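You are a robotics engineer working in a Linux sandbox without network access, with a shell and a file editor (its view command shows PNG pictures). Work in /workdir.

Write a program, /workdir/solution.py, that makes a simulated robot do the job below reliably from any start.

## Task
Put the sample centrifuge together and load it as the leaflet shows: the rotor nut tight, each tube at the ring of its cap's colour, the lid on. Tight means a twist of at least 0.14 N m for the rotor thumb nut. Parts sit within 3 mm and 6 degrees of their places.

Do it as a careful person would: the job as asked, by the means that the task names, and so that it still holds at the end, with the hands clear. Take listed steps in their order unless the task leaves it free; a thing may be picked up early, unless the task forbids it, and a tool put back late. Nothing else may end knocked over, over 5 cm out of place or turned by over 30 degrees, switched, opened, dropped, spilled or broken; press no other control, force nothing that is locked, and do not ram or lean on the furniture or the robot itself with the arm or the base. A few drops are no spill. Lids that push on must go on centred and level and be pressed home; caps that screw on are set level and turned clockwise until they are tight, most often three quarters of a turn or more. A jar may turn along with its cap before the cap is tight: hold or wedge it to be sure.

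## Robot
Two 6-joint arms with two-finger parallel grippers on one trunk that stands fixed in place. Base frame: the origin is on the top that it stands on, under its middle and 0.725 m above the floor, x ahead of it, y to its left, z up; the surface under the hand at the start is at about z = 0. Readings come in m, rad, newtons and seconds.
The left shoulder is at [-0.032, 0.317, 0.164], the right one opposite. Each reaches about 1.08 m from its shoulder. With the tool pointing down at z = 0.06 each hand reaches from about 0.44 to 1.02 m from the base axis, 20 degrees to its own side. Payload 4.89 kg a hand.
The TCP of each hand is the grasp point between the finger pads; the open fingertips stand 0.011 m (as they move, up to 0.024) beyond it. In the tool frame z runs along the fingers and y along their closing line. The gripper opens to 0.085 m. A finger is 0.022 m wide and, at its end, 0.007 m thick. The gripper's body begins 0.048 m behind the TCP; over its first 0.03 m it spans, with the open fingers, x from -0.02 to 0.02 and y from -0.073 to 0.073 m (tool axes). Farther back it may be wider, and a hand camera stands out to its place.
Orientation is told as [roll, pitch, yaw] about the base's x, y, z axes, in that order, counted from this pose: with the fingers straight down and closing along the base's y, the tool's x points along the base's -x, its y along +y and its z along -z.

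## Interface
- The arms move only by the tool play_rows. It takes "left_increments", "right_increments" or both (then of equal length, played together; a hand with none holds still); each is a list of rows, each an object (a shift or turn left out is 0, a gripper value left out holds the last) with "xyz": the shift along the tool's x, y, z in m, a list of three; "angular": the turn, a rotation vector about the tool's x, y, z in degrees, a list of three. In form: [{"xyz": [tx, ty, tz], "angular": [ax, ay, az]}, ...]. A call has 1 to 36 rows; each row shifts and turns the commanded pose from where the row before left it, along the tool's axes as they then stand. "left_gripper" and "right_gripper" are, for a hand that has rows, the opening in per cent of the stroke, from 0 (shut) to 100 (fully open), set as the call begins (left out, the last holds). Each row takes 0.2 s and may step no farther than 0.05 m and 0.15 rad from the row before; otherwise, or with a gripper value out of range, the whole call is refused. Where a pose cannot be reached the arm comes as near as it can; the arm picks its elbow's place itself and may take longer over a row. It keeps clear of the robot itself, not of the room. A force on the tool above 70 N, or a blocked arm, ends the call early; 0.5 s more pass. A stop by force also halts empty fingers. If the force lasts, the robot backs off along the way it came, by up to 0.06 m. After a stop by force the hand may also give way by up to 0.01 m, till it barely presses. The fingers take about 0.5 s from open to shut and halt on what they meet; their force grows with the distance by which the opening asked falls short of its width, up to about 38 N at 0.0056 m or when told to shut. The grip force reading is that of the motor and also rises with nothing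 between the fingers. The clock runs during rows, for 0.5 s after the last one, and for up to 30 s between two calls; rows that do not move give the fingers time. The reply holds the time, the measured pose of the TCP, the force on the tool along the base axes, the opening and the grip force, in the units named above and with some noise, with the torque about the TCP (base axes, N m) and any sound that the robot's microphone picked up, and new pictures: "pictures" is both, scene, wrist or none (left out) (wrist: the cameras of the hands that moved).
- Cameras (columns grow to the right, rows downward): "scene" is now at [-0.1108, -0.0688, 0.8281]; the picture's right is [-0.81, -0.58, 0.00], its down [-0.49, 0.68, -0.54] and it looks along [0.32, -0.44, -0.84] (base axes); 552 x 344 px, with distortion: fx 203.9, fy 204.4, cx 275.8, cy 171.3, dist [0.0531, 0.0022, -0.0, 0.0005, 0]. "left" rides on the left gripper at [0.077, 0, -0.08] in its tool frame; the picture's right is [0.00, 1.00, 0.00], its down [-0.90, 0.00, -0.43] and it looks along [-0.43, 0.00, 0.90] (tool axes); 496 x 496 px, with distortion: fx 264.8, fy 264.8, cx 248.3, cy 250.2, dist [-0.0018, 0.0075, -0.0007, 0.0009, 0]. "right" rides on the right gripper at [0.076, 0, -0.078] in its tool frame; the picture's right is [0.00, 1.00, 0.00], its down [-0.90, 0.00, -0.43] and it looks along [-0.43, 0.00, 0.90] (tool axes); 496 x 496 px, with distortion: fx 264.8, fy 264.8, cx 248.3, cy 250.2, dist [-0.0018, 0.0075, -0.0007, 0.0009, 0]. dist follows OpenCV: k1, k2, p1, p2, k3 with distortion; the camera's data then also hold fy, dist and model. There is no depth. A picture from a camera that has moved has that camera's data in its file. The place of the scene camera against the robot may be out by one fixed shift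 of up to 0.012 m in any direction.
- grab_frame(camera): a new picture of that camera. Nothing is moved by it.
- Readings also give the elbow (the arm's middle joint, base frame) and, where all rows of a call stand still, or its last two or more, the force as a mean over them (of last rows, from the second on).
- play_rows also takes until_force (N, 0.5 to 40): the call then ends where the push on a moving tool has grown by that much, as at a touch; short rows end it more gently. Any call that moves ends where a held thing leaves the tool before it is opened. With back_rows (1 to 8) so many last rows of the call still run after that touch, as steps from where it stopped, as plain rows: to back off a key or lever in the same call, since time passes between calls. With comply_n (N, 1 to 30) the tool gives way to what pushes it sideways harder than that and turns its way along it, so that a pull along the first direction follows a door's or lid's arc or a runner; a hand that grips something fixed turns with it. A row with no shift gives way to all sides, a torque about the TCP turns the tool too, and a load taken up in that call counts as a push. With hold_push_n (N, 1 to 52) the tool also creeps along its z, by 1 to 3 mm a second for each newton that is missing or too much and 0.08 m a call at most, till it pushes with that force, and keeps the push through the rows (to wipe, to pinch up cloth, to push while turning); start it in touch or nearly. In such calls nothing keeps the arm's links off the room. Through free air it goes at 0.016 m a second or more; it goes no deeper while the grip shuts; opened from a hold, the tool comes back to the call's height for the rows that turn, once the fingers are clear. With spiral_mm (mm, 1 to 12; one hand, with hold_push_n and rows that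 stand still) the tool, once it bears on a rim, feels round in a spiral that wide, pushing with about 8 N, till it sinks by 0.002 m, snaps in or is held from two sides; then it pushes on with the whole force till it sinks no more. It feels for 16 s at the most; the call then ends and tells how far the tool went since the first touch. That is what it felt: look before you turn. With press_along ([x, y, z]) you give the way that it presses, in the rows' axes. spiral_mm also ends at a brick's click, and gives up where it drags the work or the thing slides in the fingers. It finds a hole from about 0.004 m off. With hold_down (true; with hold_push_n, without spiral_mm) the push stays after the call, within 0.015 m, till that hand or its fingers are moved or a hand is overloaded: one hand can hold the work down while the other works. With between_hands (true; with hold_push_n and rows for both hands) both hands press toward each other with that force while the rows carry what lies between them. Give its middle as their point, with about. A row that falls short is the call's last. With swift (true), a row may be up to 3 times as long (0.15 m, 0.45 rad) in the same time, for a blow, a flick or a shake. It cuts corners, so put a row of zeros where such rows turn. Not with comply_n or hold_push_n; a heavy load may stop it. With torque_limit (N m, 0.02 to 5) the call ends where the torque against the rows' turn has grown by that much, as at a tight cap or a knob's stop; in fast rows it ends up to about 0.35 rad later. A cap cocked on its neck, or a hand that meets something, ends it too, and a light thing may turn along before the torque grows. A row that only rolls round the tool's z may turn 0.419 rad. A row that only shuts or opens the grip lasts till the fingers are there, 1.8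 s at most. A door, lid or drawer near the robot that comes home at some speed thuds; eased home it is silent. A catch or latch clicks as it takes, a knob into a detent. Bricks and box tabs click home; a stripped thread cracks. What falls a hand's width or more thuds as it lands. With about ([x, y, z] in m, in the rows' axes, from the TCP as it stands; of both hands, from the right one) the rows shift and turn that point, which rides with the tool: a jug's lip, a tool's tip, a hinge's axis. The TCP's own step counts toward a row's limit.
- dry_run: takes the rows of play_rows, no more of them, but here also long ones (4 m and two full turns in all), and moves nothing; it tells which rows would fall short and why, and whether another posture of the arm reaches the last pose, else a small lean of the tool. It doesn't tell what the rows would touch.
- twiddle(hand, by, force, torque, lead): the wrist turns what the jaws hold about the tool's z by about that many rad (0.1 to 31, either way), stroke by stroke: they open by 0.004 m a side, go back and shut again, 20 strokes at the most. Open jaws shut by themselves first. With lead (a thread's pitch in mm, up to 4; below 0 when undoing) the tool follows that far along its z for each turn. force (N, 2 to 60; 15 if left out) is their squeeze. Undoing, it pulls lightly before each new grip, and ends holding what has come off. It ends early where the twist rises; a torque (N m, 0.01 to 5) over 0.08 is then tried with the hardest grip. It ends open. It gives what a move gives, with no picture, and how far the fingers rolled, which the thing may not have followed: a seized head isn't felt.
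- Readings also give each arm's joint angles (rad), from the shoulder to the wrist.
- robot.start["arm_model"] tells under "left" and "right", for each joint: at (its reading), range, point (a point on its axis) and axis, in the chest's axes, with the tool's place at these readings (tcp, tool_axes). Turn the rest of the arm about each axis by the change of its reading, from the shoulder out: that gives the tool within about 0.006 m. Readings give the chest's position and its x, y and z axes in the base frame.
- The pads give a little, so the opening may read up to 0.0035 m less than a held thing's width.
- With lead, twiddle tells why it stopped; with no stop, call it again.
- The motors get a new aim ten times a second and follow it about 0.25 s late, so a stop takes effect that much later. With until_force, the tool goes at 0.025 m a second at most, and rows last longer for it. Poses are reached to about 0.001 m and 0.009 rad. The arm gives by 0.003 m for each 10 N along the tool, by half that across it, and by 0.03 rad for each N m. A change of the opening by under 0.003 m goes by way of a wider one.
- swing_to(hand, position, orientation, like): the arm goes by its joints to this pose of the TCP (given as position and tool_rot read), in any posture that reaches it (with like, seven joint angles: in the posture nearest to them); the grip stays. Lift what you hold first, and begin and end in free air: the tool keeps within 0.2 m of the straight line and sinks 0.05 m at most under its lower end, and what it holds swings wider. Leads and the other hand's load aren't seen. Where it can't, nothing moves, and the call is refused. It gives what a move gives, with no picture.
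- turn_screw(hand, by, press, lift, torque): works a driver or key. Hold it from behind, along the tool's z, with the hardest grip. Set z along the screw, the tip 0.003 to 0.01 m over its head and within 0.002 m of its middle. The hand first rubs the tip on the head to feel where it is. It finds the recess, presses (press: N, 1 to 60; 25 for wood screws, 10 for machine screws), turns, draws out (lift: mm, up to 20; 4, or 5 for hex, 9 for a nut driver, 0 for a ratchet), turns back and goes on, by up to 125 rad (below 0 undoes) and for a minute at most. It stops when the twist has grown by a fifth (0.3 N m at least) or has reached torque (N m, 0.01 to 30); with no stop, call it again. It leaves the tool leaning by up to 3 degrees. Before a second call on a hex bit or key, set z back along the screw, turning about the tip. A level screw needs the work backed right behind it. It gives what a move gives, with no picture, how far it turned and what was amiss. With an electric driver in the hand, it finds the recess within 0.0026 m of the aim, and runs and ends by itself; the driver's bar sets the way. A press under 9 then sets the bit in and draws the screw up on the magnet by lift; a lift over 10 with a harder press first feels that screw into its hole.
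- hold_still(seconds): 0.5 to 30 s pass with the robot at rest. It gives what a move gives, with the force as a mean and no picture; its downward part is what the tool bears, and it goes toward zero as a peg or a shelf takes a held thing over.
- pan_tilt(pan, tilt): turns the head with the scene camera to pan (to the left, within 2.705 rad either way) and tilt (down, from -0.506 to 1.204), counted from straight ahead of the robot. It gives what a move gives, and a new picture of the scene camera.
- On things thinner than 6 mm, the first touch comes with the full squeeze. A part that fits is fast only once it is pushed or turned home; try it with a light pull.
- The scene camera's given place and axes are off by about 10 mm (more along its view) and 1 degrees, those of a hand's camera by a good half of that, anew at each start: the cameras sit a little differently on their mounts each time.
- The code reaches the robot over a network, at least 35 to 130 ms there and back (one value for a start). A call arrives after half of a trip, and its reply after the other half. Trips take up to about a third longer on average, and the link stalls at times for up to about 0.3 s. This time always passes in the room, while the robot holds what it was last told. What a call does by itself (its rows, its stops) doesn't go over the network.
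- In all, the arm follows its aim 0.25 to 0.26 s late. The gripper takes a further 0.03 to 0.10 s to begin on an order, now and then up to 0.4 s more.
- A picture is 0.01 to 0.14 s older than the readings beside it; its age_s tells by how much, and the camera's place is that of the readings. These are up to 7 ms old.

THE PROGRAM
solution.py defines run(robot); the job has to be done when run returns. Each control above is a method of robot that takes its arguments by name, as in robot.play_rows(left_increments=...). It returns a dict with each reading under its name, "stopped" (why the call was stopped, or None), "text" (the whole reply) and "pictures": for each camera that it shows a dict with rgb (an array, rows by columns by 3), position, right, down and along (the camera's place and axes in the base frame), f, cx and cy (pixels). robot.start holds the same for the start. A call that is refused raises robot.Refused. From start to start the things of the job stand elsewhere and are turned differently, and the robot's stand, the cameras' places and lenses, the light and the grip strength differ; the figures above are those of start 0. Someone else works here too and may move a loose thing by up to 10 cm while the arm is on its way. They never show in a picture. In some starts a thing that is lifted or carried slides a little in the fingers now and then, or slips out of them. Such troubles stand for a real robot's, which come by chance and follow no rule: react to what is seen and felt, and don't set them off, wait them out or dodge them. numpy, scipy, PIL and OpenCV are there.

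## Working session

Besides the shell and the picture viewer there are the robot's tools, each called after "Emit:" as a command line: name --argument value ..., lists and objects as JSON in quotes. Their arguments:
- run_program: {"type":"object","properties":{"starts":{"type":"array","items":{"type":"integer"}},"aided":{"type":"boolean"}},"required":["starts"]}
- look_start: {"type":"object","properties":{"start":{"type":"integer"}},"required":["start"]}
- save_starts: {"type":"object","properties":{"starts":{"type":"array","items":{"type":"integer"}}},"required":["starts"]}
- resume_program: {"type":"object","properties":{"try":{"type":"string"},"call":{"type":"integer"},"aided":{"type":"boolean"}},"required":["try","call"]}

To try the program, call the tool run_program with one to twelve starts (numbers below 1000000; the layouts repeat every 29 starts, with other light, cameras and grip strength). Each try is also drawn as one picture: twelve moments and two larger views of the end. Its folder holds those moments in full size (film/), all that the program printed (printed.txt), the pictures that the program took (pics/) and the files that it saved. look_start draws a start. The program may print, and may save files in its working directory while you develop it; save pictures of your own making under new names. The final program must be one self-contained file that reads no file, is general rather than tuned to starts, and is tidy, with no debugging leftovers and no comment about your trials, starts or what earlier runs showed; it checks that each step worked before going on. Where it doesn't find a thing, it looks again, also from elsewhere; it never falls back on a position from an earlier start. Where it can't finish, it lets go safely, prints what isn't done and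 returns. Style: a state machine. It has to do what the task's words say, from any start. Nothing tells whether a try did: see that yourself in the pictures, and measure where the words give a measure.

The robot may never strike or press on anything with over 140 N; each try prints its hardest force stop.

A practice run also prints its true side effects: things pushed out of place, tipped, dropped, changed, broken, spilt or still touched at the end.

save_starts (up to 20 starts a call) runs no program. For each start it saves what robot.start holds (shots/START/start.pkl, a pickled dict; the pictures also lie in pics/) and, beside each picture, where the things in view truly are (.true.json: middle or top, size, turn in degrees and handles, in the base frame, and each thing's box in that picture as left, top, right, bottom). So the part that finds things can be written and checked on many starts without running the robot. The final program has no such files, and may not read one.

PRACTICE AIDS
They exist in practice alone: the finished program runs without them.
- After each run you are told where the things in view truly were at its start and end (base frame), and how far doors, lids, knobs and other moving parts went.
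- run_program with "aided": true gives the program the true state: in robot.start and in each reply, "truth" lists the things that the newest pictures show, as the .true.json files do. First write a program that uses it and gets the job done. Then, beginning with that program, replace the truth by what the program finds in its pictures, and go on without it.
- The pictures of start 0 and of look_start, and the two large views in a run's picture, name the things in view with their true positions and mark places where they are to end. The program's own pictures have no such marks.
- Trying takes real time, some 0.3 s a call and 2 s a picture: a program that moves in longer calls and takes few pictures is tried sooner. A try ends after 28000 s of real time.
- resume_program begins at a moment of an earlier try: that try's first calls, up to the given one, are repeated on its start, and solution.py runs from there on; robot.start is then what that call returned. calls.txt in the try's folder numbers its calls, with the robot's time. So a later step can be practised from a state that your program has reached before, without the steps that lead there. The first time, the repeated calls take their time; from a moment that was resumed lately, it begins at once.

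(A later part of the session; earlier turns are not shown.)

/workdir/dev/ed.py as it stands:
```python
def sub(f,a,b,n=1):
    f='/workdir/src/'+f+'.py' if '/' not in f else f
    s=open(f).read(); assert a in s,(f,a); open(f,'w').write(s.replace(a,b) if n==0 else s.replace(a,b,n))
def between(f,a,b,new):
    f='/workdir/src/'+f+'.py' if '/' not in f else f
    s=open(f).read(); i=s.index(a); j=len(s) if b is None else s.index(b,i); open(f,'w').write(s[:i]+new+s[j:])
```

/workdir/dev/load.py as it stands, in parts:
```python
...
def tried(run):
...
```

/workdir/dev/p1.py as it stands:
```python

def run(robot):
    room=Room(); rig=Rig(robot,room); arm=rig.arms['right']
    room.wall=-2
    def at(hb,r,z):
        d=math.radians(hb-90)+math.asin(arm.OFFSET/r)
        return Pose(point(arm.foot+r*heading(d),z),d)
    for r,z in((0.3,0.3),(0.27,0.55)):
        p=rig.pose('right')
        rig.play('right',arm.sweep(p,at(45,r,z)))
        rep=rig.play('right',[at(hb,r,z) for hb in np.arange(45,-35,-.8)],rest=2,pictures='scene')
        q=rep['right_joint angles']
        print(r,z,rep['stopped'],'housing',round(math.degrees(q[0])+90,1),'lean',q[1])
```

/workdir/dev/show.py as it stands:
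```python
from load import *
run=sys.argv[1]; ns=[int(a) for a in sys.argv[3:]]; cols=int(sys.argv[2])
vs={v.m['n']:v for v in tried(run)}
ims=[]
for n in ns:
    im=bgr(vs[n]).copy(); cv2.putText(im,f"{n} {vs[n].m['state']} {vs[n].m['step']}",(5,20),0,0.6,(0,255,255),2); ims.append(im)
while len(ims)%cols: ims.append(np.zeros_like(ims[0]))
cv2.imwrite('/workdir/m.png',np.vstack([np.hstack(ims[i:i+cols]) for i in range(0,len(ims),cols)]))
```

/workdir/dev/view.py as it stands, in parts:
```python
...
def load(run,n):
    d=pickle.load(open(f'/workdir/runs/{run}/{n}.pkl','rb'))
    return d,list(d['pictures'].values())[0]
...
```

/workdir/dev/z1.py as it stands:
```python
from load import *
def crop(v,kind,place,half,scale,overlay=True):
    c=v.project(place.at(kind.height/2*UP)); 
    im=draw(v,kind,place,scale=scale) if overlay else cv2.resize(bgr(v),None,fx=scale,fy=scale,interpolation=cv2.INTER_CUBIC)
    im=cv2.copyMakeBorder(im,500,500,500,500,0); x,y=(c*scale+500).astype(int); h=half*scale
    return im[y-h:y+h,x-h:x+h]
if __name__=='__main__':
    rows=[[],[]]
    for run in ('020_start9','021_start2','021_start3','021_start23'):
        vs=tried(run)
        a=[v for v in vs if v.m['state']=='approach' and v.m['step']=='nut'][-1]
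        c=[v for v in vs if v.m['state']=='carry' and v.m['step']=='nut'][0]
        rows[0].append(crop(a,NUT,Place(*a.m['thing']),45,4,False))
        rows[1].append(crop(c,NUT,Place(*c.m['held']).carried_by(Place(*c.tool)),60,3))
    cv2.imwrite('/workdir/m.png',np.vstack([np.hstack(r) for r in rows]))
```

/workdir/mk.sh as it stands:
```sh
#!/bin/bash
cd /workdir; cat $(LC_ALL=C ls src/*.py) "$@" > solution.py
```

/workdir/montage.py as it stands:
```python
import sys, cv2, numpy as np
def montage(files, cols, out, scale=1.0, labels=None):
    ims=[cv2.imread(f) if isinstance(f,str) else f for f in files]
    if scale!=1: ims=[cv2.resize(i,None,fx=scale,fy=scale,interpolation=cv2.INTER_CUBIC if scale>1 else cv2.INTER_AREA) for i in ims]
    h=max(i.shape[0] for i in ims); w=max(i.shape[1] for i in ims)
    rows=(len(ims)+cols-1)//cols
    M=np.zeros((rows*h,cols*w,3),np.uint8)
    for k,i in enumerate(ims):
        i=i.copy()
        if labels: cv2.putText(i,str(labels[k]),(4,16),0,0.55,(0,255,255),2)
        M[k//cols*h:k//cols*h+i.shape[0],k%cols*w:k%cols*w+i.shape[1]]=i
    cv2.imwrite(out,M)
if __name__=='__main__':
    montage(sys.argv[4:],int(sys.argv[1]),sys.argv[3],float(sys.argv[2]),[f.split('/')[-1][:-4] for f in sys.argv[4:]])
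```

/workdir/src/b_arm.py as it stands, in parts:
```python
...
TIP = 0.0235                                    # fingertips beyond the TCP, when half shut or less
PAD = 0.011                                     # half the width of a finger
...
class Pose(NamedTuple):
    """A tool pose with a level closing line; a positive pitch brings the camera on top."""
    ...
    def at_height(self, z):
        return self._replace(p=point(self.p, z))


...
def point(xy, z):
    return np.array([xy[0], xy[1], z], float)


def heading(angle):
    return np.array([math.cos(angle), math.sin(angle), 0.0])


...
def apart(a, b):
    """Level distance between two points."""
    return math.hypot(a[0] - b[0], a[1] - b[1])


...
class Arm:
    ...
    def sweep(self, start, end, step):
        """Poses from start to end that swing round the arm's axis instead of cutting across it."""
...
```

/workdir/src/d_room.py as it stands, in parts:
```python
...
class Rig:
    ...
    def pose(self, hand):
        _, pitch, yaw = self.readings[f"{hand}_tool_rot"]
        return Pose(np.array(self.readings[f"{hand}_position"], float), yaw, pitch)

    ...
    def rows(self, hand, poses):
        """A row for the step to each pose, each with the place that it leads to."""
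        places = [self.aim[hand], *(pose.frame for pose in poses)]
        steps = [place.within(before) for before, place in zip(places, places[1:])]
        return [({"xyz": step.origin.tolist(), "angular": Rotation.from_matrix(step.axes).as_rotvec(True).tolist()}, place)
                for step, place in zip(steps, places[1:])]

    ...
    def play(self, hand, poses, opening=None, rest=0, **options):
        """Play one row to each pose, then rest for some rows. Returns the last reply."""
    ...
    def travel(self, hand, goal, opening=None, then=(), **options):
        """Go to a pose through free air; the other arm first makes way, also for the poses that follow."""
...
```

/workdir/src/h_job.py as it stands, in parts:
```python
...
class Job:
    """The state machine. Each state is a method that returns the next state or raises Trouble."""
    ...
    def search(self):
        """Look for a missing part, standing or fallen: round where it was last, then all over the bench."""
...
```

```bash
cd /workdir/dev; ls -t | head -12; cat p.py p1.py | head -80; grep -h "dry" ../runs/0*/log.txt | cut -c1-330 | sed 's/#[0-9]* //' | sort | uniq -c | sort -rn | head -12; cat ../src/ca_parts.py | head -80
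```

```text
t60.py
t58.py
t13.py
x1.py
t57.py
t56.py
t51.py
t55.py
t54.py
t53.py
t52.py
inhand.pkl
from ed import *
sub('h_job','''    SEARCH = auto()
''','''    SEARCH = auto()
    INSPECT = auto()
''')
sub('h_job','''    PATIENCE = 12       # how often a state may come up within one step
''','''    PATIENCE = 12       # how often a state may come up within one step; choosing and approaching, thrice that
''')
sub('h_job','''            if self.visits[state] > self.PATIENCE:''','''            if self.visits[state] > self.PATIENCE * (3 if state in (State.CHOOSE, State.APPROACH) else 1):''')
sub('h_job','''        self.lost_at = None
        self.failed = None ''','''        self.lost_at = None         # where this step's part was last
        self.phantoms = []          # where it seemed to be, but was not
        self.failed = None ''')
sub('h_job','''        return abs(self.rig.width(self.hand) - self.kind.width) < 0.005
''','''        slimmest = min([self.kind.width, *(2 * radius for radius, _, _ in self.kind.flanks)])
        return slimmest - 0.005 < self.rig.width(self.hand) < self.kind.width + 0.005
''')
between('h_job','    def choose(self):','    def grip(self):','''    def choose(self):
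        """Plan the grip. Things for which there is none are looked at again."""
        things = self.candidates()
        plan = self.planner.best([thing for thing in things if thing.sure], self.seat())
        if plan is None:
            return State.INSPECT if things else State.SEARCH
        self.plan, self.hand = plan, plan.hand
        return State.APPROACH

    def search(self):
        """Look for a missing part, standing or fallen: round where it was last, then all over the bench."""
        room, scout = self.room, self.scout
        near = self.lost_at is not None and self.visits[State.SEARCH] % 3
        unseen = scout.interest(self.lost_at, 0.13) if near else scout.interest(room.base.xy, 0.6)

        def accept(thing):
            return (thing.colour == self.colour and self.on_bench(thing) and room.vacant(thing.xy)
                    and (thing.sure or all(apart(thing.xy, xy) > 0.01 for xy in self.phantoms)))

        for thing in scout.search({self.kind: 1}, unseen, 5 if near else 10, accept=accept, finders=(find, find_lying)):
            room.add(thing)
        return State.CHOOSE

    def inspect(self):
        """Settle by close pictures whether a doubtful find is the part."""
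        thing = min(self.candidates(), key=lambda each: (each.sure, -each.score))
        try:
            place = self.scout.confirm(thing)
        except NoWay:
            place = None
        self.room.remove(thing)
        if place is None:
            self.phantoms.append(thing.xy)
        else:
            self.room.add(Thing(thing.kind, place, 1.0, thing.colour))
        return State.CHOOSE

    def approach(self):
        """Look at the part from just above it. The hand goes in only if the part is where the plan has it."""
        _, hand, thing, pose, _ = self.plan
        view = self.rig.look_from(hand, backed_off(pose), thing.kind.width + SLACK, [pose, lifted(pose, thing.kind)])
        self.scout.note(view)
        place, self.lost_at = self.scout.spot(view, thing), thing.xy
        self.room.remove(thing)
        if place is None:
            self.planner.failures.append((hand, pose))
            return State.SEARCH
        moved, thing.place = apart(place.origin, thing.place.origin), place
        self.room.add(thing)
        for _, goal in self.planner.grips(hand, thing, [pose.pitch]) if moved < 0.006 else ():
            if abs(wrap(goal.yaw - pose.yaw)) < 0.12:
                self.goal = goal
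                return State.GRIP
        return State.CHOOSE

''')
sub('f_scout','''            if views:
                return views
        raise Trouble("no viewpoint can be reached")''','''            if views:
                return views
        raise NoWay("no viewpoint can be reached")''')
sub('h_job','''        self.room.remove(thing)
        self.take_up(held_as(''','''        self.room.remove(thing)
      2     dry right hand would fall short: row 26, 27, 28, 29, 30 (row 26: the arm would meet the robot's body; short by 0.01 m and 0.035 rad; another posture of the arm reaches the last pose)
      2     dry right hand would fall short: row 23, 24, 25, 26, 27 (row 23: the arm would meet the robot's body; short by 0.006 m and 0.052 rad; no clear posture reaches the last pose from here; it does with the tool turned by [-0.157, 0.157, 0.14] rad about the ba
      2     dry right hand would fall short: row 20, 21 (row 20: the arm would meet the robot's body; short by 0.062 m and 0.0 rad; another posture of the arm reaches the last pose)
      2     dry right hand would fall short: row 16, 17, 18, 19 (row 16: the arm would meet the robot's body; short by 0.016 m and 0.035 rad; no clear posture reaches the last pose from here; it does with the tool turned by [-0.209, 0.052, 0.14] rad about the base a
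      2     dry left hand would fall short: row 20, 21 (row 20: the arm would meet the robot's body; short by 0.067 m and 0.0 rad; another posture of the arm reaches the last pose)
      1     dry right hand would fall short: row 9 (row 9: the arm would meet the other arm; short by 0.036 m and 0.087 rad; no clear posture reaches the last pose from here; it does with the tool turned by [-0.227, -0.122, 0.0] rad about the base axes)
      1     dry right hand would fall short: row 9 (row 9: the arm would meet the other arm; short by 0.02 m and 0.052 rad; no clear posture reaches the last pose from here; it does with the tool turned by [-0.227, -0.122, 0.0] rad about the base axes)
      1     dry right hand would fall short: row 9 (row 9: the arm would meet the other arm; short by 0.006 m and 0.017 rad; no clear posture reaches the last pose from here; it does with the tool turned by [-0.227, -0.122, 0.0] rad about the base axes)
      1     dry right hand would fall short: row 33, 34 (row 33: the arm would meet the robot's body; short by 0.056 m and 0.0 rad; another posture of the arm reaches the last pose)
      1     dry right hand would fall short: row 30 (row 30: the arm would meet the robot's body; short by 0.012 m and 0.0 rad; another posture of the arm reaches the last pose)
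      1     dry right hand would fall short: row 29, 30 (row 29: the arm would meet the robot's body; short by 0.058 m and 0.0 rad; another posture of the arm reaches the last pose)
      1     dry right hand would fall short: row 28, 29, 30 (row 28: the arm would meet the robot's body; short by 0.014 m and 0.087 rad; no clear posture reaches the last pose from here; it does with the tool turned by [-0.157, 0.157, 0.14] rad about the base axes)


# ---------------------------------------------------------------- the parts

TOP, FOOT, HOLE, NEAR, FAR = range(5)   # a circle is the rim of a top, foot or hole, or shows toward or off the camera
RING_PITCH = 0.047              # distance of the rotor's rings from its axis
RING_ANGLES = np.radians([90, 270, 30, 210, 150, 330])      # from the slot, in opposite pairs
COLOURS = ("red", "yellow", "blue")
ROTOR_TOP = 0.111               # z of the rings, once the rotor is on
NUT_TIGHT = 0.138               # z of the nut's underside, once it is screwed down
BENCH = (-0.1, 0.72)            # the range of x that the bench covers
HUES = {"red": (0.0, 0.25), "yellow": (0.85, 0.3), "green": (2.3, 0.35), "blue": (3.9, 0.3)}


@dataclass(frozen=True, eq=False)
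class Kind:
    """A sort of part. Heights count from its underside."""
    name: str
    count: int
    radius: float
    height: float
    marks: tuple                # circles to find it by: radius, height, weight
    circles: tuple              # edges to measure it by: radius, height, side
    flanks: tuple = ()          # more of them, along its sides: radius, lower and upper height
    collar: float = 0.0         # height at which a wider top begins, which may hide what is under it
    profile: tuple = ()         # of a part that can fall over: its circles and flanks as they show from the side
    lies: tuple = ()            # of such a part when it lies: z of the middle of its underside, and its axis's lean
    width: float = 0.0          # between the fingers
    hold: float = 0.0           # height of the middle of the grip
    bite: float = 0.0           # how far the fingertips reach past that
    floor: float = -1.0         # height of what the fingertips must stay above
    stands: float = 0.0         # z of the underside at the start
    enters: float = 0.0         # z of the underside where it first meets its seat
    sits: float = 0.0           # z of the underside when it is home


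BASE = Kind("base", 1, 0.089, 0.103,
            marks=((0.0781, 0.103, 0.35), (0.0835, 0.103, 0.35), (0.0199, 0.049, 0.3)),
            circles=((0.0779, 0.1032, TOP), (0.0832, 0.1032, TOP), (0.0198, 0.0488, TOP)))
ROTOR = Kind("rotor", 1, 0.066, 0.026,
             marks=((0.066, 0.005, 1.0),),
             circles=((0.0659, 0.0079, FAR), (0.0661, 0.0008, NEAR)),
             width=0.034, hold=0.018, bite=0.0085, floor=0.008, enters=0.154, sits=0.103)
WASHER = Kind("washer", 1, 0.016, 0.009,
              marks=((0.016, 0.009, 0.55), (0.0044, 0.009, 0.45)),
              circles=((0.0161, 0.0088, TOP), (0.0044, 0.0089, TOP), (0.016, -0.0003, NEAR)),
              width=0.0315, hold=0.005, bite=0.004, floor=0.0, enters=0.154, sits=0.129)
NUT = Kind("nut", 1, 0.016, 0.016,
           marks=((0.0155, 0.016, 0.55), (0.0042, 0.016, 0.45)),
           circles=((0.016, 0.015, FAR), (0.0043, 0.016, TOP), (0.016, 0.0057, NEAR)),
           width=0.032, hold=0.01, bite=0.007, floor=0.0, enters=0.154, sits=0.146)
BUCKET = Kind("bucket", 6, 0.0142, 0.063,
              marks=((0.014, 0.0635, 0.5), (0.0097, 0.0635, 0.5)),
              circles=((0.0139, 0.0633, TOP), (0.0098, 0.0634, HOLE), (0.011, 0.004, NEAR)),
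              flanks=((0.011, 0.005, 0.048),), collar=0.053,
              profile=(((0.0139, 0.0633, TOP), (0.0098, 0.0634, HOLE), (0.0139, 0.053, NEAR),
                      (0.011, 0.0042, NEAR), (0.0072, 0.0, FOOT)),
                       ((0.011, 0.005, 0.048), (0.0139, 0.055, 0.0615))),
              lies=(0.0108, 1.515),
              width=0.028, hold=0.058, bite=0.009, enters=0.111, sits=0.0575)
TUBE = Kind("tube", 6, 0.01, 0.1,
            marks=((0.01, 0.1, 1.0),),
            circles=((0.0099, 0.0997, TOP), (0.01, 0.0845, NEAR), (0.0063, 0.007, NEAR)),
            flanks=((0.008, 0.035, 0.072),), collar=0.0845,
            profile=(((0.0099, 0.0997, TOP), (0.01, 0.0845, NEAR)), ((0.008, 0.018, 0.078), (0.01, 0.087, 0.098))),
            lies=(0.0078, 1.545),
            width=0.0204, hold=0.092, bite=0.012, stands=0.006, enters=0.1205, sits=0.062)
LID = Kind("lid", 1, 0.089, 0.1,
           marks=((0.0865, 0.004, 0.4), (0.0868, 0.0735, 0.25), (0.0136, 0.1003, 0.35)),
           circles=((0.0884, 0.001, NEAR), (0.0836, 0.0077, NEAR), (0.0836, 0.001, FAR), (0.0883, 0.0077, FAR),
                    (0.0863, 0.0739, FAR), (0.0138, 0.0997, FAR)),
           width=0.028, hold=0.088, bite=0.011, floor=0.074, enters=0.103, sits=0.095)
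KINDS = (BASE, ROTOR, WASHER, NUT, BUCKET, TUBE, LID)


def ring_middles():
    return np.array([point(RING_PITCH * heading(angle), 0.008) for angle in RING_ANGLES])


def circle(radius, z, count=24):
```

```bash
cd /workdir; ls runs | tail -30; cat runs/028*/printed.txt | cut -c1-260 | head -50; cat runs/029*/printed.txt | cut -c1-260 | head -50
```

```text
026_start73
026_start74
026_start75
026_start76
026_start88
026_start91
027_start77
027_start78
027_start79
027_start82
027_start83
027_start84
027_start85
027_start86
028_start86
029_start86
030_start86
031_start115
031_start117
031_start120
031_start80
032_start118
032_start119
032_start122
032_start123
032_start124
032_start125
032_start126
032_start128
032_start139
Traceback (most recent call last):
  File "solution.py", line 2220, in run
    job = Job(robot); rig = job.rig; room = job.room; room.wall = -0.58; room.back = .72; room.clutter = 0.11
  File "solution.py", line 1784, in __init__
    self.rig = Rig(robot, self.room)
               ~~~^^^^^^^^^^^^^^^^^^
  File "solution.py", line 1044, in __init__
    self.lenses = {hand: camera_of(robot.start["pictures"][hand]).within(self.frame(hand)) for hand in HANDS}
                                   ~~~~~~~~~~~~~~~~~~~~~~~^^^^^^
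KeyError: 'left'
117 36.4248833656311
```

```bash
cd /workdir/dev; cat x1.py; cat t57.py | head -40; ls ../runs/029_start86 ../runs/030_start86; head -c 2500 ../runs/029_start86/*.txt | cut -c1-300; cat t13.py
```

```text
import pickle, time, re
def run(robot):
    job = Job(robot); rig = job.rig; room = job.room; room.wall = -0.58; room.back = .72; room.clutter = 0.11
    rig.travel('right', Pose(np.array([0.36, -0.35, 0.45]), 0.0))
    rig.travel('left', Pose(np.array([0.38, 0.36, 0.36]), -0.2), 0.0515)
    res = []
    hand = 'left'; arm = rig.arms[hand]; start = rig.pose(hand)
    for opening in (0.0515, 0.0):
      rig.play(hand, [], opening, rest=3)
      for pitch, flip, b in ((1.0, 0, -0.45), (1.0, 0, 0.3), (0.7, 0, -0.45), (0.5, 0, -0.45), (0.7, 1, -0.45), (0.5, 1, -0.45), (0.35, 1, -0.45), (0.0, 0, -0.45), (0.0, 1, -0.45))[:9 if opening else 1]:
        out = []
        for z in (0.03, 0.04, 0.05, 0.06, 0.07, 0.08, 0.095, 0.11, 0.14):
            P = lambda r: Pose(point(arm.foot + r * heading(b), z), b + math.pi * flip, -pitch if flip else pitch)
            rs = np.arange(0.2, 0.069, -0.005)
            path = arm.sweep(start, P(0.3).at_height(0.3), 0.13)[-7:] + [P(0.3), P(0.25)] + [P(r) for r in rs]
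            text = robot.dry_run(**{hand + '_increments': [r for r, _ in rig.rows(hand, path)]})['text']
            m = re.search(r'\(row (\d+): (.*?); short by ([\d.]+) m', text)
            k = m and int(m.group(1)) - 1
            out.append(m and '%.3f%s' % (apart(path[k].p, arm.foot) + float(m.group(3)), m.group(2)[-4:]))
        print(opening, pitch, flip, b, *out)
from z1 import *
vs={v.m['n']:v for v in tried('027_start84')}
ims=[]
for n in (291,301,311):
    v=vs[n]; held=Place(*vs[291].m['held']); frame=Place(*v.tool); was=held.carried_by(frame); kind=TUBE
    D=lambda r:(np.round(1000*(r.place.within(frame).at(kind.hold*UP)-held.at(kind.hold*UP)),1).tolist(),round(float(Rotation.from_matrix(r.place.within(frame).axes@held.axes.T).as_rotvec()[1]),3))
    closing = frame.axes[:, 1] @ was.axes
    print(n,[(round(t,2),(r:=fit([v],kind,was.changed(np.r_[0,0,0,t*closing],kind.height),(0.0005, 0.0007, 0.0005, 0.005, 0.015, 0),reaches=(3,2,1.5))).hits,round(float(r.match),2)) for t in np.arange(-0.2,0.13,0.04).tolist()])
    ims.append(np.vstack([draw(v,kind,p,scale=4)[800:1320,800:1200] for p in (was,was.changed(np.r_[0,0,0,-0.122*closing],kind.hold))]))
cv2.imwrite('/workdir/m.png',np.hstack(ims))
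import re
for hand,pitch,yaw,n,text in pickle.load(open('/workdir/runs/029_start86/res.pkl','rb')):
    m=re.search(r'fall short: row ([\d, ]+) \(row \d+: (.*?); short by ([\d.]+) m and ([\d.]+) rad; (.{12})',text)
    if not m or int(m.group(1).split(',')[0])>=n: print(hand,pitch,round(math.degrees(yaw)),'OK' if not m else m.groups()[1:])
../runs/029_start86:
calls.txt
film
film.png
pics
printed.txt
res.pkl
solution.py

../runs/030_start86:
calls.txt
film
film.png
pics
printed.txt
solution.py
==> ../runs/029_start86/calls.txt <==
1 0.9 s dry_run
2 2.1 s play_rows
3 2.2 s dry_run
4 5.3 s play_rows
5 5.4 s dry_run
6 5.5 s dry_run
7 5.5 s dry_run
8 5.6 s dry_run
9 5.6 s dry_run
10 5.7 s dry_run
11 5.7 s dry_run
12 5.8 s dry_run
13 5.8 s dry_run
14 5.9 s dry_run
15 6.0 s dry_run
16 6.0 s dry_run
17 6.1 s dry_run
18 6.1 s dry_run
19 6.2 s dry_run
20 6.2 s dry_run
21 6.3 s dry_run
22 6.3 s dry_run
23 6.4 s dry_run
24 6.5 s dry_run
25 6.5 s dry_run
26 6.6 s dry_run
27 6.7 s dry_run
28 6.7 s dry_run
29 6.8 s dry_run
30 6.8 s dry_run
31 6.9 s dry_run
32 6.9 s dry_run
33 7.0 s dry_run
34 7.0 s dry_run
35 7.1 s dry_run
36 7.2 s dry_run
37 7.2 s dry_run
38 7.3 s dry_run
39 7.3 s dry_run
40 7.4 s dry_run
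41 7.5 s dry_run
42 7.5 s dry_run
43 7.5 s dry_run
44 7.6 s dry_run
45 7.7 s dry_run
46 7.7 s dry_run
47 7.8 s dry_run
48 13.1 s play_rows
49 13.2 s dry_run
50 17.6 s play_rows
51 17.6 s dry_run
52 17.7 s dry_run
53 17.8 s dry_run
54 17.8 s dry_run
55 17.9 s dry_run
56 17.9 s dry_run
57 18.0 s dry_run
58 18.0 s dry_run
59 18.1 s dry_run
60 18.1 s dry_run
61 18.2 s dry_run
62 18.3 s dry_run
63 18.3 s dry_run
64 18.4 s dry_run
65 18.4 s dry_run
66 18.5 s dry_run
67 18.5 s dry_run
68 18.6 s dry_run
69 18.6 s dry_run
70 18.7 s dry_run
71 18.8 s dry_run
72 18.8 s dry_run
73 18.9 s dry_run
74 18.9 s dry_run
75 19.0 s dry_run
76 19.0 s dry_run
77 19.1 s dry_run
78 19.1 s dry_run
79 19.2 s dry_run
80 19.2 s dry_run
81 19.3 s dry_run
82 19.4 s dry_run
83 19.4 s dry_run
84 19.5 s dry_run
85 19.5 s dry_run
86 19.6 s dry_run
87 19.6 s dry_run
88 19.7 s dry_run
89 19.7 s dry_run
90 19.8 s dry_run
91 19.9 s dry_run
92 19.9 s dry_run
93 20.0 s dry_run
94 20.0 s dry_run
95 20.1 s dry_run
96 20.1 s dry_run
97 20.2 s dry_run
98 20.2 s dry_run
99 20.3 s dry_run
100 20.4 s dry_run
101 20.4 s dry_run
102 20.4 s dry_run
103 20.5 s dry_run
104 20.6 s dry_run
105 20.6 s dry_run
106 20.7 s dry_run
107 20.7 s dry_run
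108 20.8 s dry_run
109 20.8 s dry_run
110 20.9 s dry_run
111 20.9 s dry_run
112 21.0 s dry_run
113 21.1 s dry_run
114 21.1 s dry_run
115 21.2 s dry_run
116 21.2 s dry_run
117 21.3 s dry_run
118 21.3 s dry_run
119 21.4 s dry_run
120 21.4 s dry_run
121 21.5 s dry_run
122 21.6 s dry_run
123 21.6 s dry_run
124 21.7 s dry_run
125 21.7 s dry_run

==> ../runs/029_start86/printed.txt <==
117 36.4248833656311
from load import *
class R: pass
def setup(s,b,things):
    r=R(); r.start=pickle.load(open(f'/workdir/shots/{s}/start.pkl','rb'))
    job=Job(r); room=job.room
    room.base=Thing(BASE,Place.upright(b,0,math.pi/2),1); room.wall=b[1]-.548; room.back=b[0]+.39; room.clutter=.045; job.rig.stops=None
    for k,c in things: room.add(Thing(k,Place.upright(c,k.stands),1))
    return job
def why(job,hand,pose,opening,skip):
    rig=job.rig; arm,room=rig.arms[hand],rig.room; body=arm.body(pose,opening)
    if body is None: return -1,'ik'
    if rig.housing_gap(hand,body)<0: return -1,'housing'
    ends,middle=body.fingers,np.vstack([body.links,body.hand]); balls=np.vstack([body.shoulder,middle,ends])
    return min((room.wall_gap(balls),'wall'),(room.thing_gap(middle),'middle'),(room.thing_gap(body.shoulder,[room.base]),'sh'),(room.thing_gap(ends,skip)+.008,'ends'),(float((middle[:,2]-middle[:,3]).min())-room.clutter+.015,'clutter'),(arm.self_gap(body,NO_BALLS)-.008,'self'),(ball_gap(balls,Room.POLE)-.008,'pole'))
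if __name__=='__main__':
  for s,b,k,c in ((3,(.23,.01),BUCKET,(.089,-.001)),(22,(.33,-.44),WASHER,(.15,-.487)),(17,(.28,.01),BUCKET,(.421,.02))):
    job=setup(s,b,[(k,c)]); t=job.room.things[0]; res=[]
    for h in HANDS:
        for pitch in np.arange(-1.2,1.3,.1):
            for yaw in YAWS:
                p=grip_pose(t,yaw,pitch); g=min(why(job,h,p,k.width+.02,[t]),why(job,h,backed_off(p),k.width+.02,[t]),why(job,h,lifted(p,k),k.width,[t])); res.append((round(g[0],4),g[1],h,round(pitch,2),round(math.degrees(yaw))))
    print(s,sorted(res,reverse=True)[:8])
```

```bash
cd /workdir/dev; cat ../runs/030_start86/printed.txt; python3 show.py 032_start118 2 113 115 117 121; python3 - <<'E'
import pickle
for s in range(29):
    try: st=pickle.load(open(f'/workdir/shots/{s}/start.pkl','rb'))
    except Exception as e: print(s,'-'); continue
    print(s,[ [round(x,3) for x in st['arm_model'][h]['point'][0][:2]] for h in ('left','right')], end='; ')
E
```

```text
0.0515 1.0 0 -0.45 0.115body 0.121body 0.121body 0.122body 0.122body 0.119body 0.108body 0.096body 0.105body
0.0515 1.0 0 0.3 0.117body 0.123body 0.123body 0.123body 0.123body 0.119body 0.101body 0.097body 0.106body
0.0515 0.7 0 -0.45 0.109body 0.118body 0.119body 0.120body 0.120body 0.120body 0.112body 0.118body 0.119body
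0.0515 0.5 0 -0.45 0.127body 0.128body 0.128body 0.129body 0.129body 0.129body 0.132body 0.135body 0.136body
0.0515 0.7 1 -0.45 0.109body 0.119body 0.120body 0.120body 0.120body 0.120body 0.113body 0.119body 0.120body
0.0515 0.5 1 -0.45 0.115body 0.116body 0.120body 0.124body 0.127body 0.129body 0.132body 0.135body 0.137body
0.0515 0.35 1 -0.45 0.148body 0.138body 0.140body 0.143body 0.144body 0.146body 0.148body 0.149body 0.150body
0.0515 0.0 0 -0.45 0.247body 0.238body 0.229body 0.217body 0.201body 0.196body 0.193body 0.192body 0.190body
0.0515 0.0 1 -0.45 0.248body 0.239body 0.227body 0.216body 0.200body 0.193body 0.192body 0.191body 0.190body
0.0 1.0 0 -0.45 0.110body 0.119body 0.119body 0.119body 0.119body 0.117body 0.107body 0.100body 0.111body
0 [[0.06, 0.42], [0.06, -0.42]]; 1 [[0.06, 0.42], [0.06, -0.42]]; 2 [[0.06, 0.42], [0.06, -0.42]]; 3 [[0.06, 0.42], [0.06, -0.42]]; 4 [[0.06, 0.42], [0.06, -0.42]]; 5 [[0.06, 0.42], [0.06, -0.42]]; 6 [[0.06, 0.42], [0.06, -0.42]]; 7 [[0.06, 0.42], [0.06, -0.42]]; 8 [[0.06, 0.42], [0.06, -0.42]]; 9 [[0.06, 0.42], [0.06, -0.42]]; 10 [[0.06, 0.42], [0.06, -0.42]]; 11 [[0.06, 0.42], [0.06, -0.42]]; 12 [[0.06, 0.42], [0.06, -0.42]]; 13 [[0.06, 0.42], [0.06, -0.42]]; 14 [[0.06, 0.42], [0.06, -0.42]]; 15 [[0.06, 0.42], [0.06, -0.42]]; 16 [[0.06, 0.42], [0.06, -0.42]]; 17 [[0.06, 0.42], [0.06, -0.42]]; 18 [[0.06, 0.42], [0.06, -0.42]]; 19 [[0.06, 0.42], [0.06, -0.42]]; 20 [[0.06, 0.42], [0.06, -0.42]]; 21 [[0.06, 0.42], [0.06, -0.42]]; 22 [[0.06, 0.42], [0.06, -0.42]]; 23 [[0.06, 0.42], [0.06, -0.42]]; 24 [[0.06, 0.42], [0.06, -0.42]]; 25 [[0.06, 0.42], [0.06, -0.42]]; 26 [[0.06, 0.42], [0.06, -0.42]]; 27 [[0.06, 0.42], [0.06, -0.42]]; 28 [[0.06, 0.42], [0.06, -0.42]]; Traceback (most recent call last):
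  File "/workdir/dev/show.py", line 6, in <module>
    im=bgr(vs[n]).copy(); cv2.putText(im,f"{n} {vs[n].m['state']} {vs[n].m['step']}",(5,20),0,0.6,(0,255,255),2); ims.append(im)
           ~~^^^
KeyError: 115
```

View /workdir/m.png

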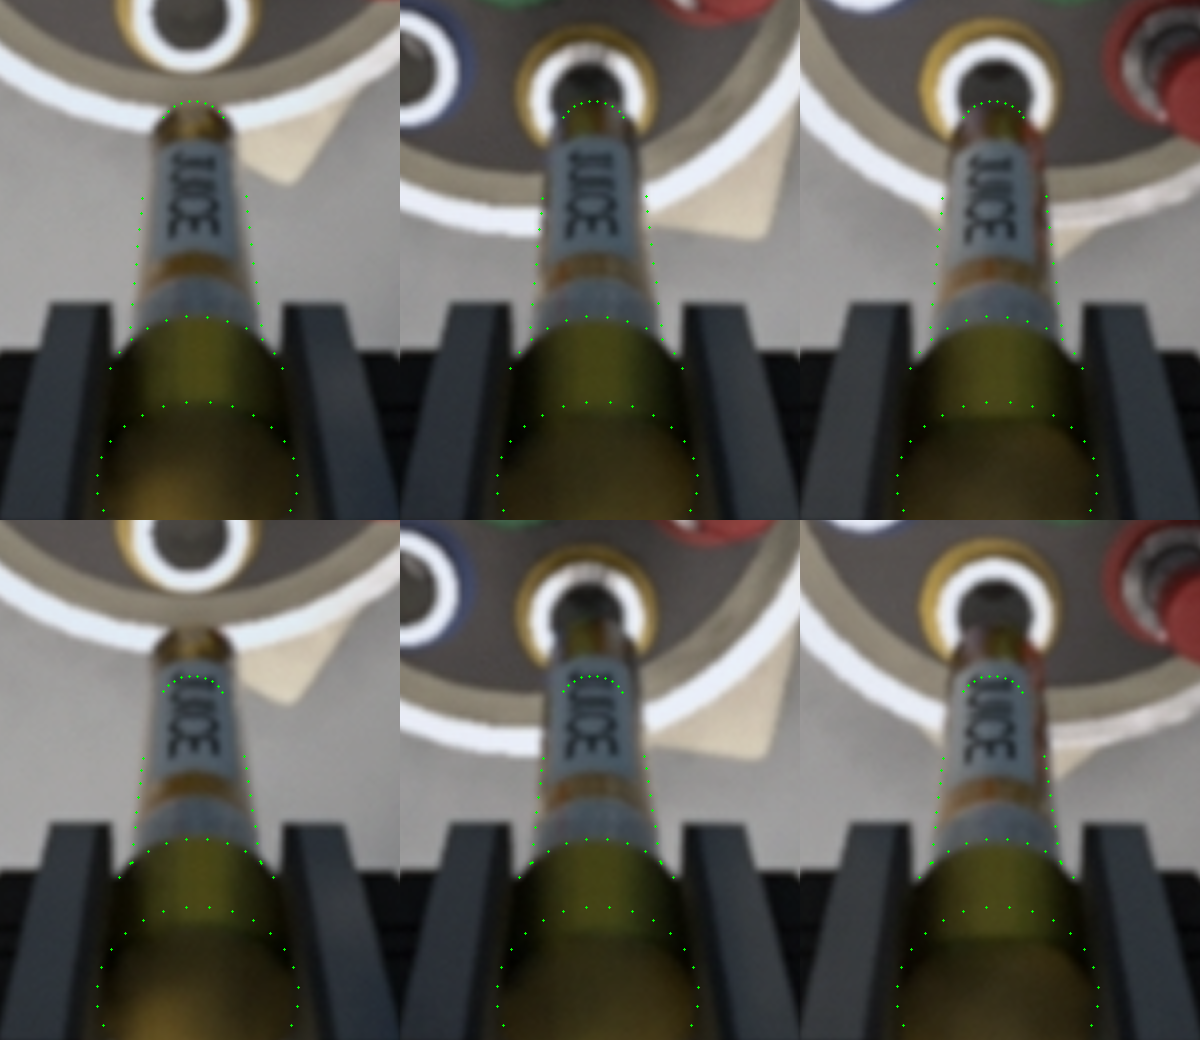

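```bash
cd /workdir/dev; python3 - <<'E'
from load import *
print([(v.m['n'],v.m['state']) for v in tried('032_start118') if 100<v.m['n']<135])
E
python3 show.py 032_start118 2 105 113
cat > x2.py <<'E'

import pickle, time, re
def run(robot):
    job = Job(robot); rig = job.rig; room = job.room; room.wall = -0.58; room.back = .72; room.clutter = 0.11
    rig.travel('right', Pose(np.array([0.36, -0.35, 0.45]), 0.0))
    rig.travel('left', Pose(np.array([0.38, 0.36, 0.36]), -0.2), 0.04)
    hand = 'left'; arm = rig.arms[hand]; start = rig.pose(hand)
    for opening in (0.04, 0.052):
      rig.play(hand, [], opening, rest=4)
      for flip, b in ((0, -0.4), (1, -0.4)):
        out = []
        for pitch in (0.5, 0.6, 0.68, 0.76, 0.85, 0.95, 1.05, 1.15):
            z = 0.002 + TIP * math.cos(pitch) + PAD * math.sin(pitch)
            P = lambda r: Pose(point(arm.foot + r * heading(b), z), b + math.pi * flip, -pitch if flip else pitch)
            rs = np.arange(0.15, 0.069, -0.004)
            path = arm.sweep(start, P(0.3).at_height(0.3), 0.13)[-7:] + [P(0.3), P(0.25), P(0.2)] + [P(r) for r in rs]
            text = robot.dry_run(**{hand + '_increments': [r for r, _ in rig.rows(hand, path)]})['text']
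            m = re.search(r'\(row (\d+): (.*?); short by ([\d.]+) m', text)
            k = m and int(m.group(1)) - 1
            out.append(m and '%.2f:%.3f%s' % (pitch, apart(path[k].p, arm.foot) + float(m.group(3)) - TIP * math.sin(pitch), m.group(2)[-4:]))
        print(opening, flip, b, *out)
E
cd ..; ./mk.sh dev/x2.py
```

```text
[(102, 'check'), (105, 'approach'), (113, 'approach'), (117, 'search'), (119, 'search'), (121, 'search'), (123, 'search'), (125, 'search'), (127, 'search'), (129, 'search'), (131, 'search'), (133, 'search')]
```

View /workdir/m.png

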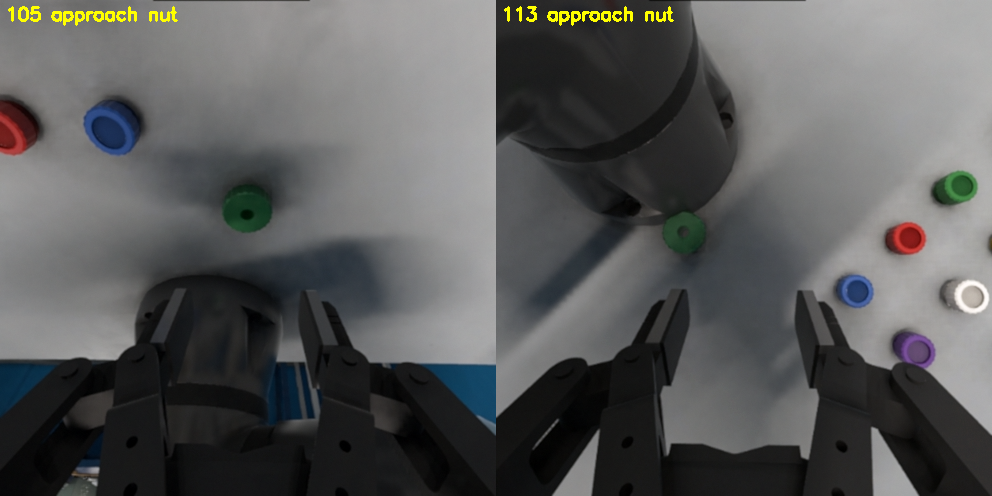

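Emit:
run_program --starts '[118]' --aided true

```text
start 118: the program ran to its end; ended at 9 s after 38 calls; force stops 0; side effects: none; picture: runs/033_start118/film.png
truly, at the start (base frame, m): rotor middle [0.288, 0.197, 0.013], turned -65.0 degrees; clamp washer middle [0.073, 0.195, 0.005], turned -7.0 degrees; steel bucket middle [0.078, -0.307, 0.032], turned 171.0 degrees; red capped tube middle [0.351, -0.329, 0.056], turned -80.0 degrees; steel bucket middle [0.46, -0.414, 0.032], turned 77.0 degrees; blue capped tube middle [0.331, -0.208, 0.056], turned -80.0 degrees; steel bucket middle [0.297, -0.529, 0.032], turned -165.0 degrees; yellow capped tube middle [0.338, -0.249, 0.056], turned -80.0 degrees; steel bucket middle [0.432, -0.204, 0.032], turned 124.0 degrees; red capped tube middle [0.365, -0.41, 0.056], turned -80.0 degrees; steel bucket middle [0.189, -0.297, 0.032], turned -30.0 degrees; blue capped tube middle [0.345, -0.289, 0.056], turned -80.0 degrees; steel bucket middle [0.11, -0.061, 0.032], turned -90.0 degrees; yellow capped tube middle [0.358, -0.37, 0.056], turned -80.0 degrees; dome lid middle [0.512, 0.222, 0.05], turned -90.0 degrees; rotor thumb nut middle [0.213, 0.38, 0.008], turned 34.0 degrees
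truly, at the end (base frame, m): rotor middle [0.288, 0.197, 0.013], turned -65.0 degrees; clamp washer middle [0.073, 0.195, 0.005], turned -7.0 degrees; red capped tube middle [0.351, -0.329, 0.056], turned -80.0 degrees; steel bucket middle [0.46, -0.414, 0.032], turned 77.0 degrees; blue capped tube middle [0.331, -0.208, 0.056], turned -80.0 degrees; steel bucket middle [0.297, -0.529, 0.032], turned -165.0 degrees; yellow capped tube middle [0.338, -0.249, 0.056], turned -80.0 degrees; steel bucket middle [0.432, -0.204, 0.032], turned 124.0 degrees; red capped tube middle [0.365, -0.41, 0.056], turned -80.0 degrees; steel bucket middle [0.189, -0.297, 0.032], turned -30.0 degrees; blue capped tube middle [0.345, -0.289, 0.056], turned -80.0 degrees; steel bucket middle [0.11, -0.061, 0.032], turned -90.0 degrees; yellow capped tube middle [0.358, -0.37, 0.056], turned -80.0 degrees; dome lid middle [0.512, 0.222, 0.05], turned -90.0 degrees; rotor thumb nut middle [0.213, 0.38, 0.008], turned 34.0 degrees; purple filter middle [0.325, 0.448, 0.009], turned -90.0 degrees
0.04 0 -0.4 0.50:0.115body 0.60:0.099body 0.68:0.092body 0.76:0.090body 0.85:0.086body 0.95:0.085body 1.05:0.084body 1.15:0.078body
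0.04 1 -0.4 0.50:0.104body 0.60:0.093body 0.68:0.091body 0.76:0.090body 0.85:0.087body 0.95:0.085body 1.05:0.084body 1.15:0.078body
0.052 0 -0.4 0.50:0.115body 0.60:0.099body 0.68:0.092body 0.76:0.090body 0.85:0.086body 0.95:0.085body 1.05:0.084body 1.15:0.078body
0.052 1 -0.4 0.50:0.104body 0.60:0.093body 0.68:0.091body 0.76:0.090body 0.85:0.087body 0.95:0.086body 1.05:0.084body 1.15:0.078body
```

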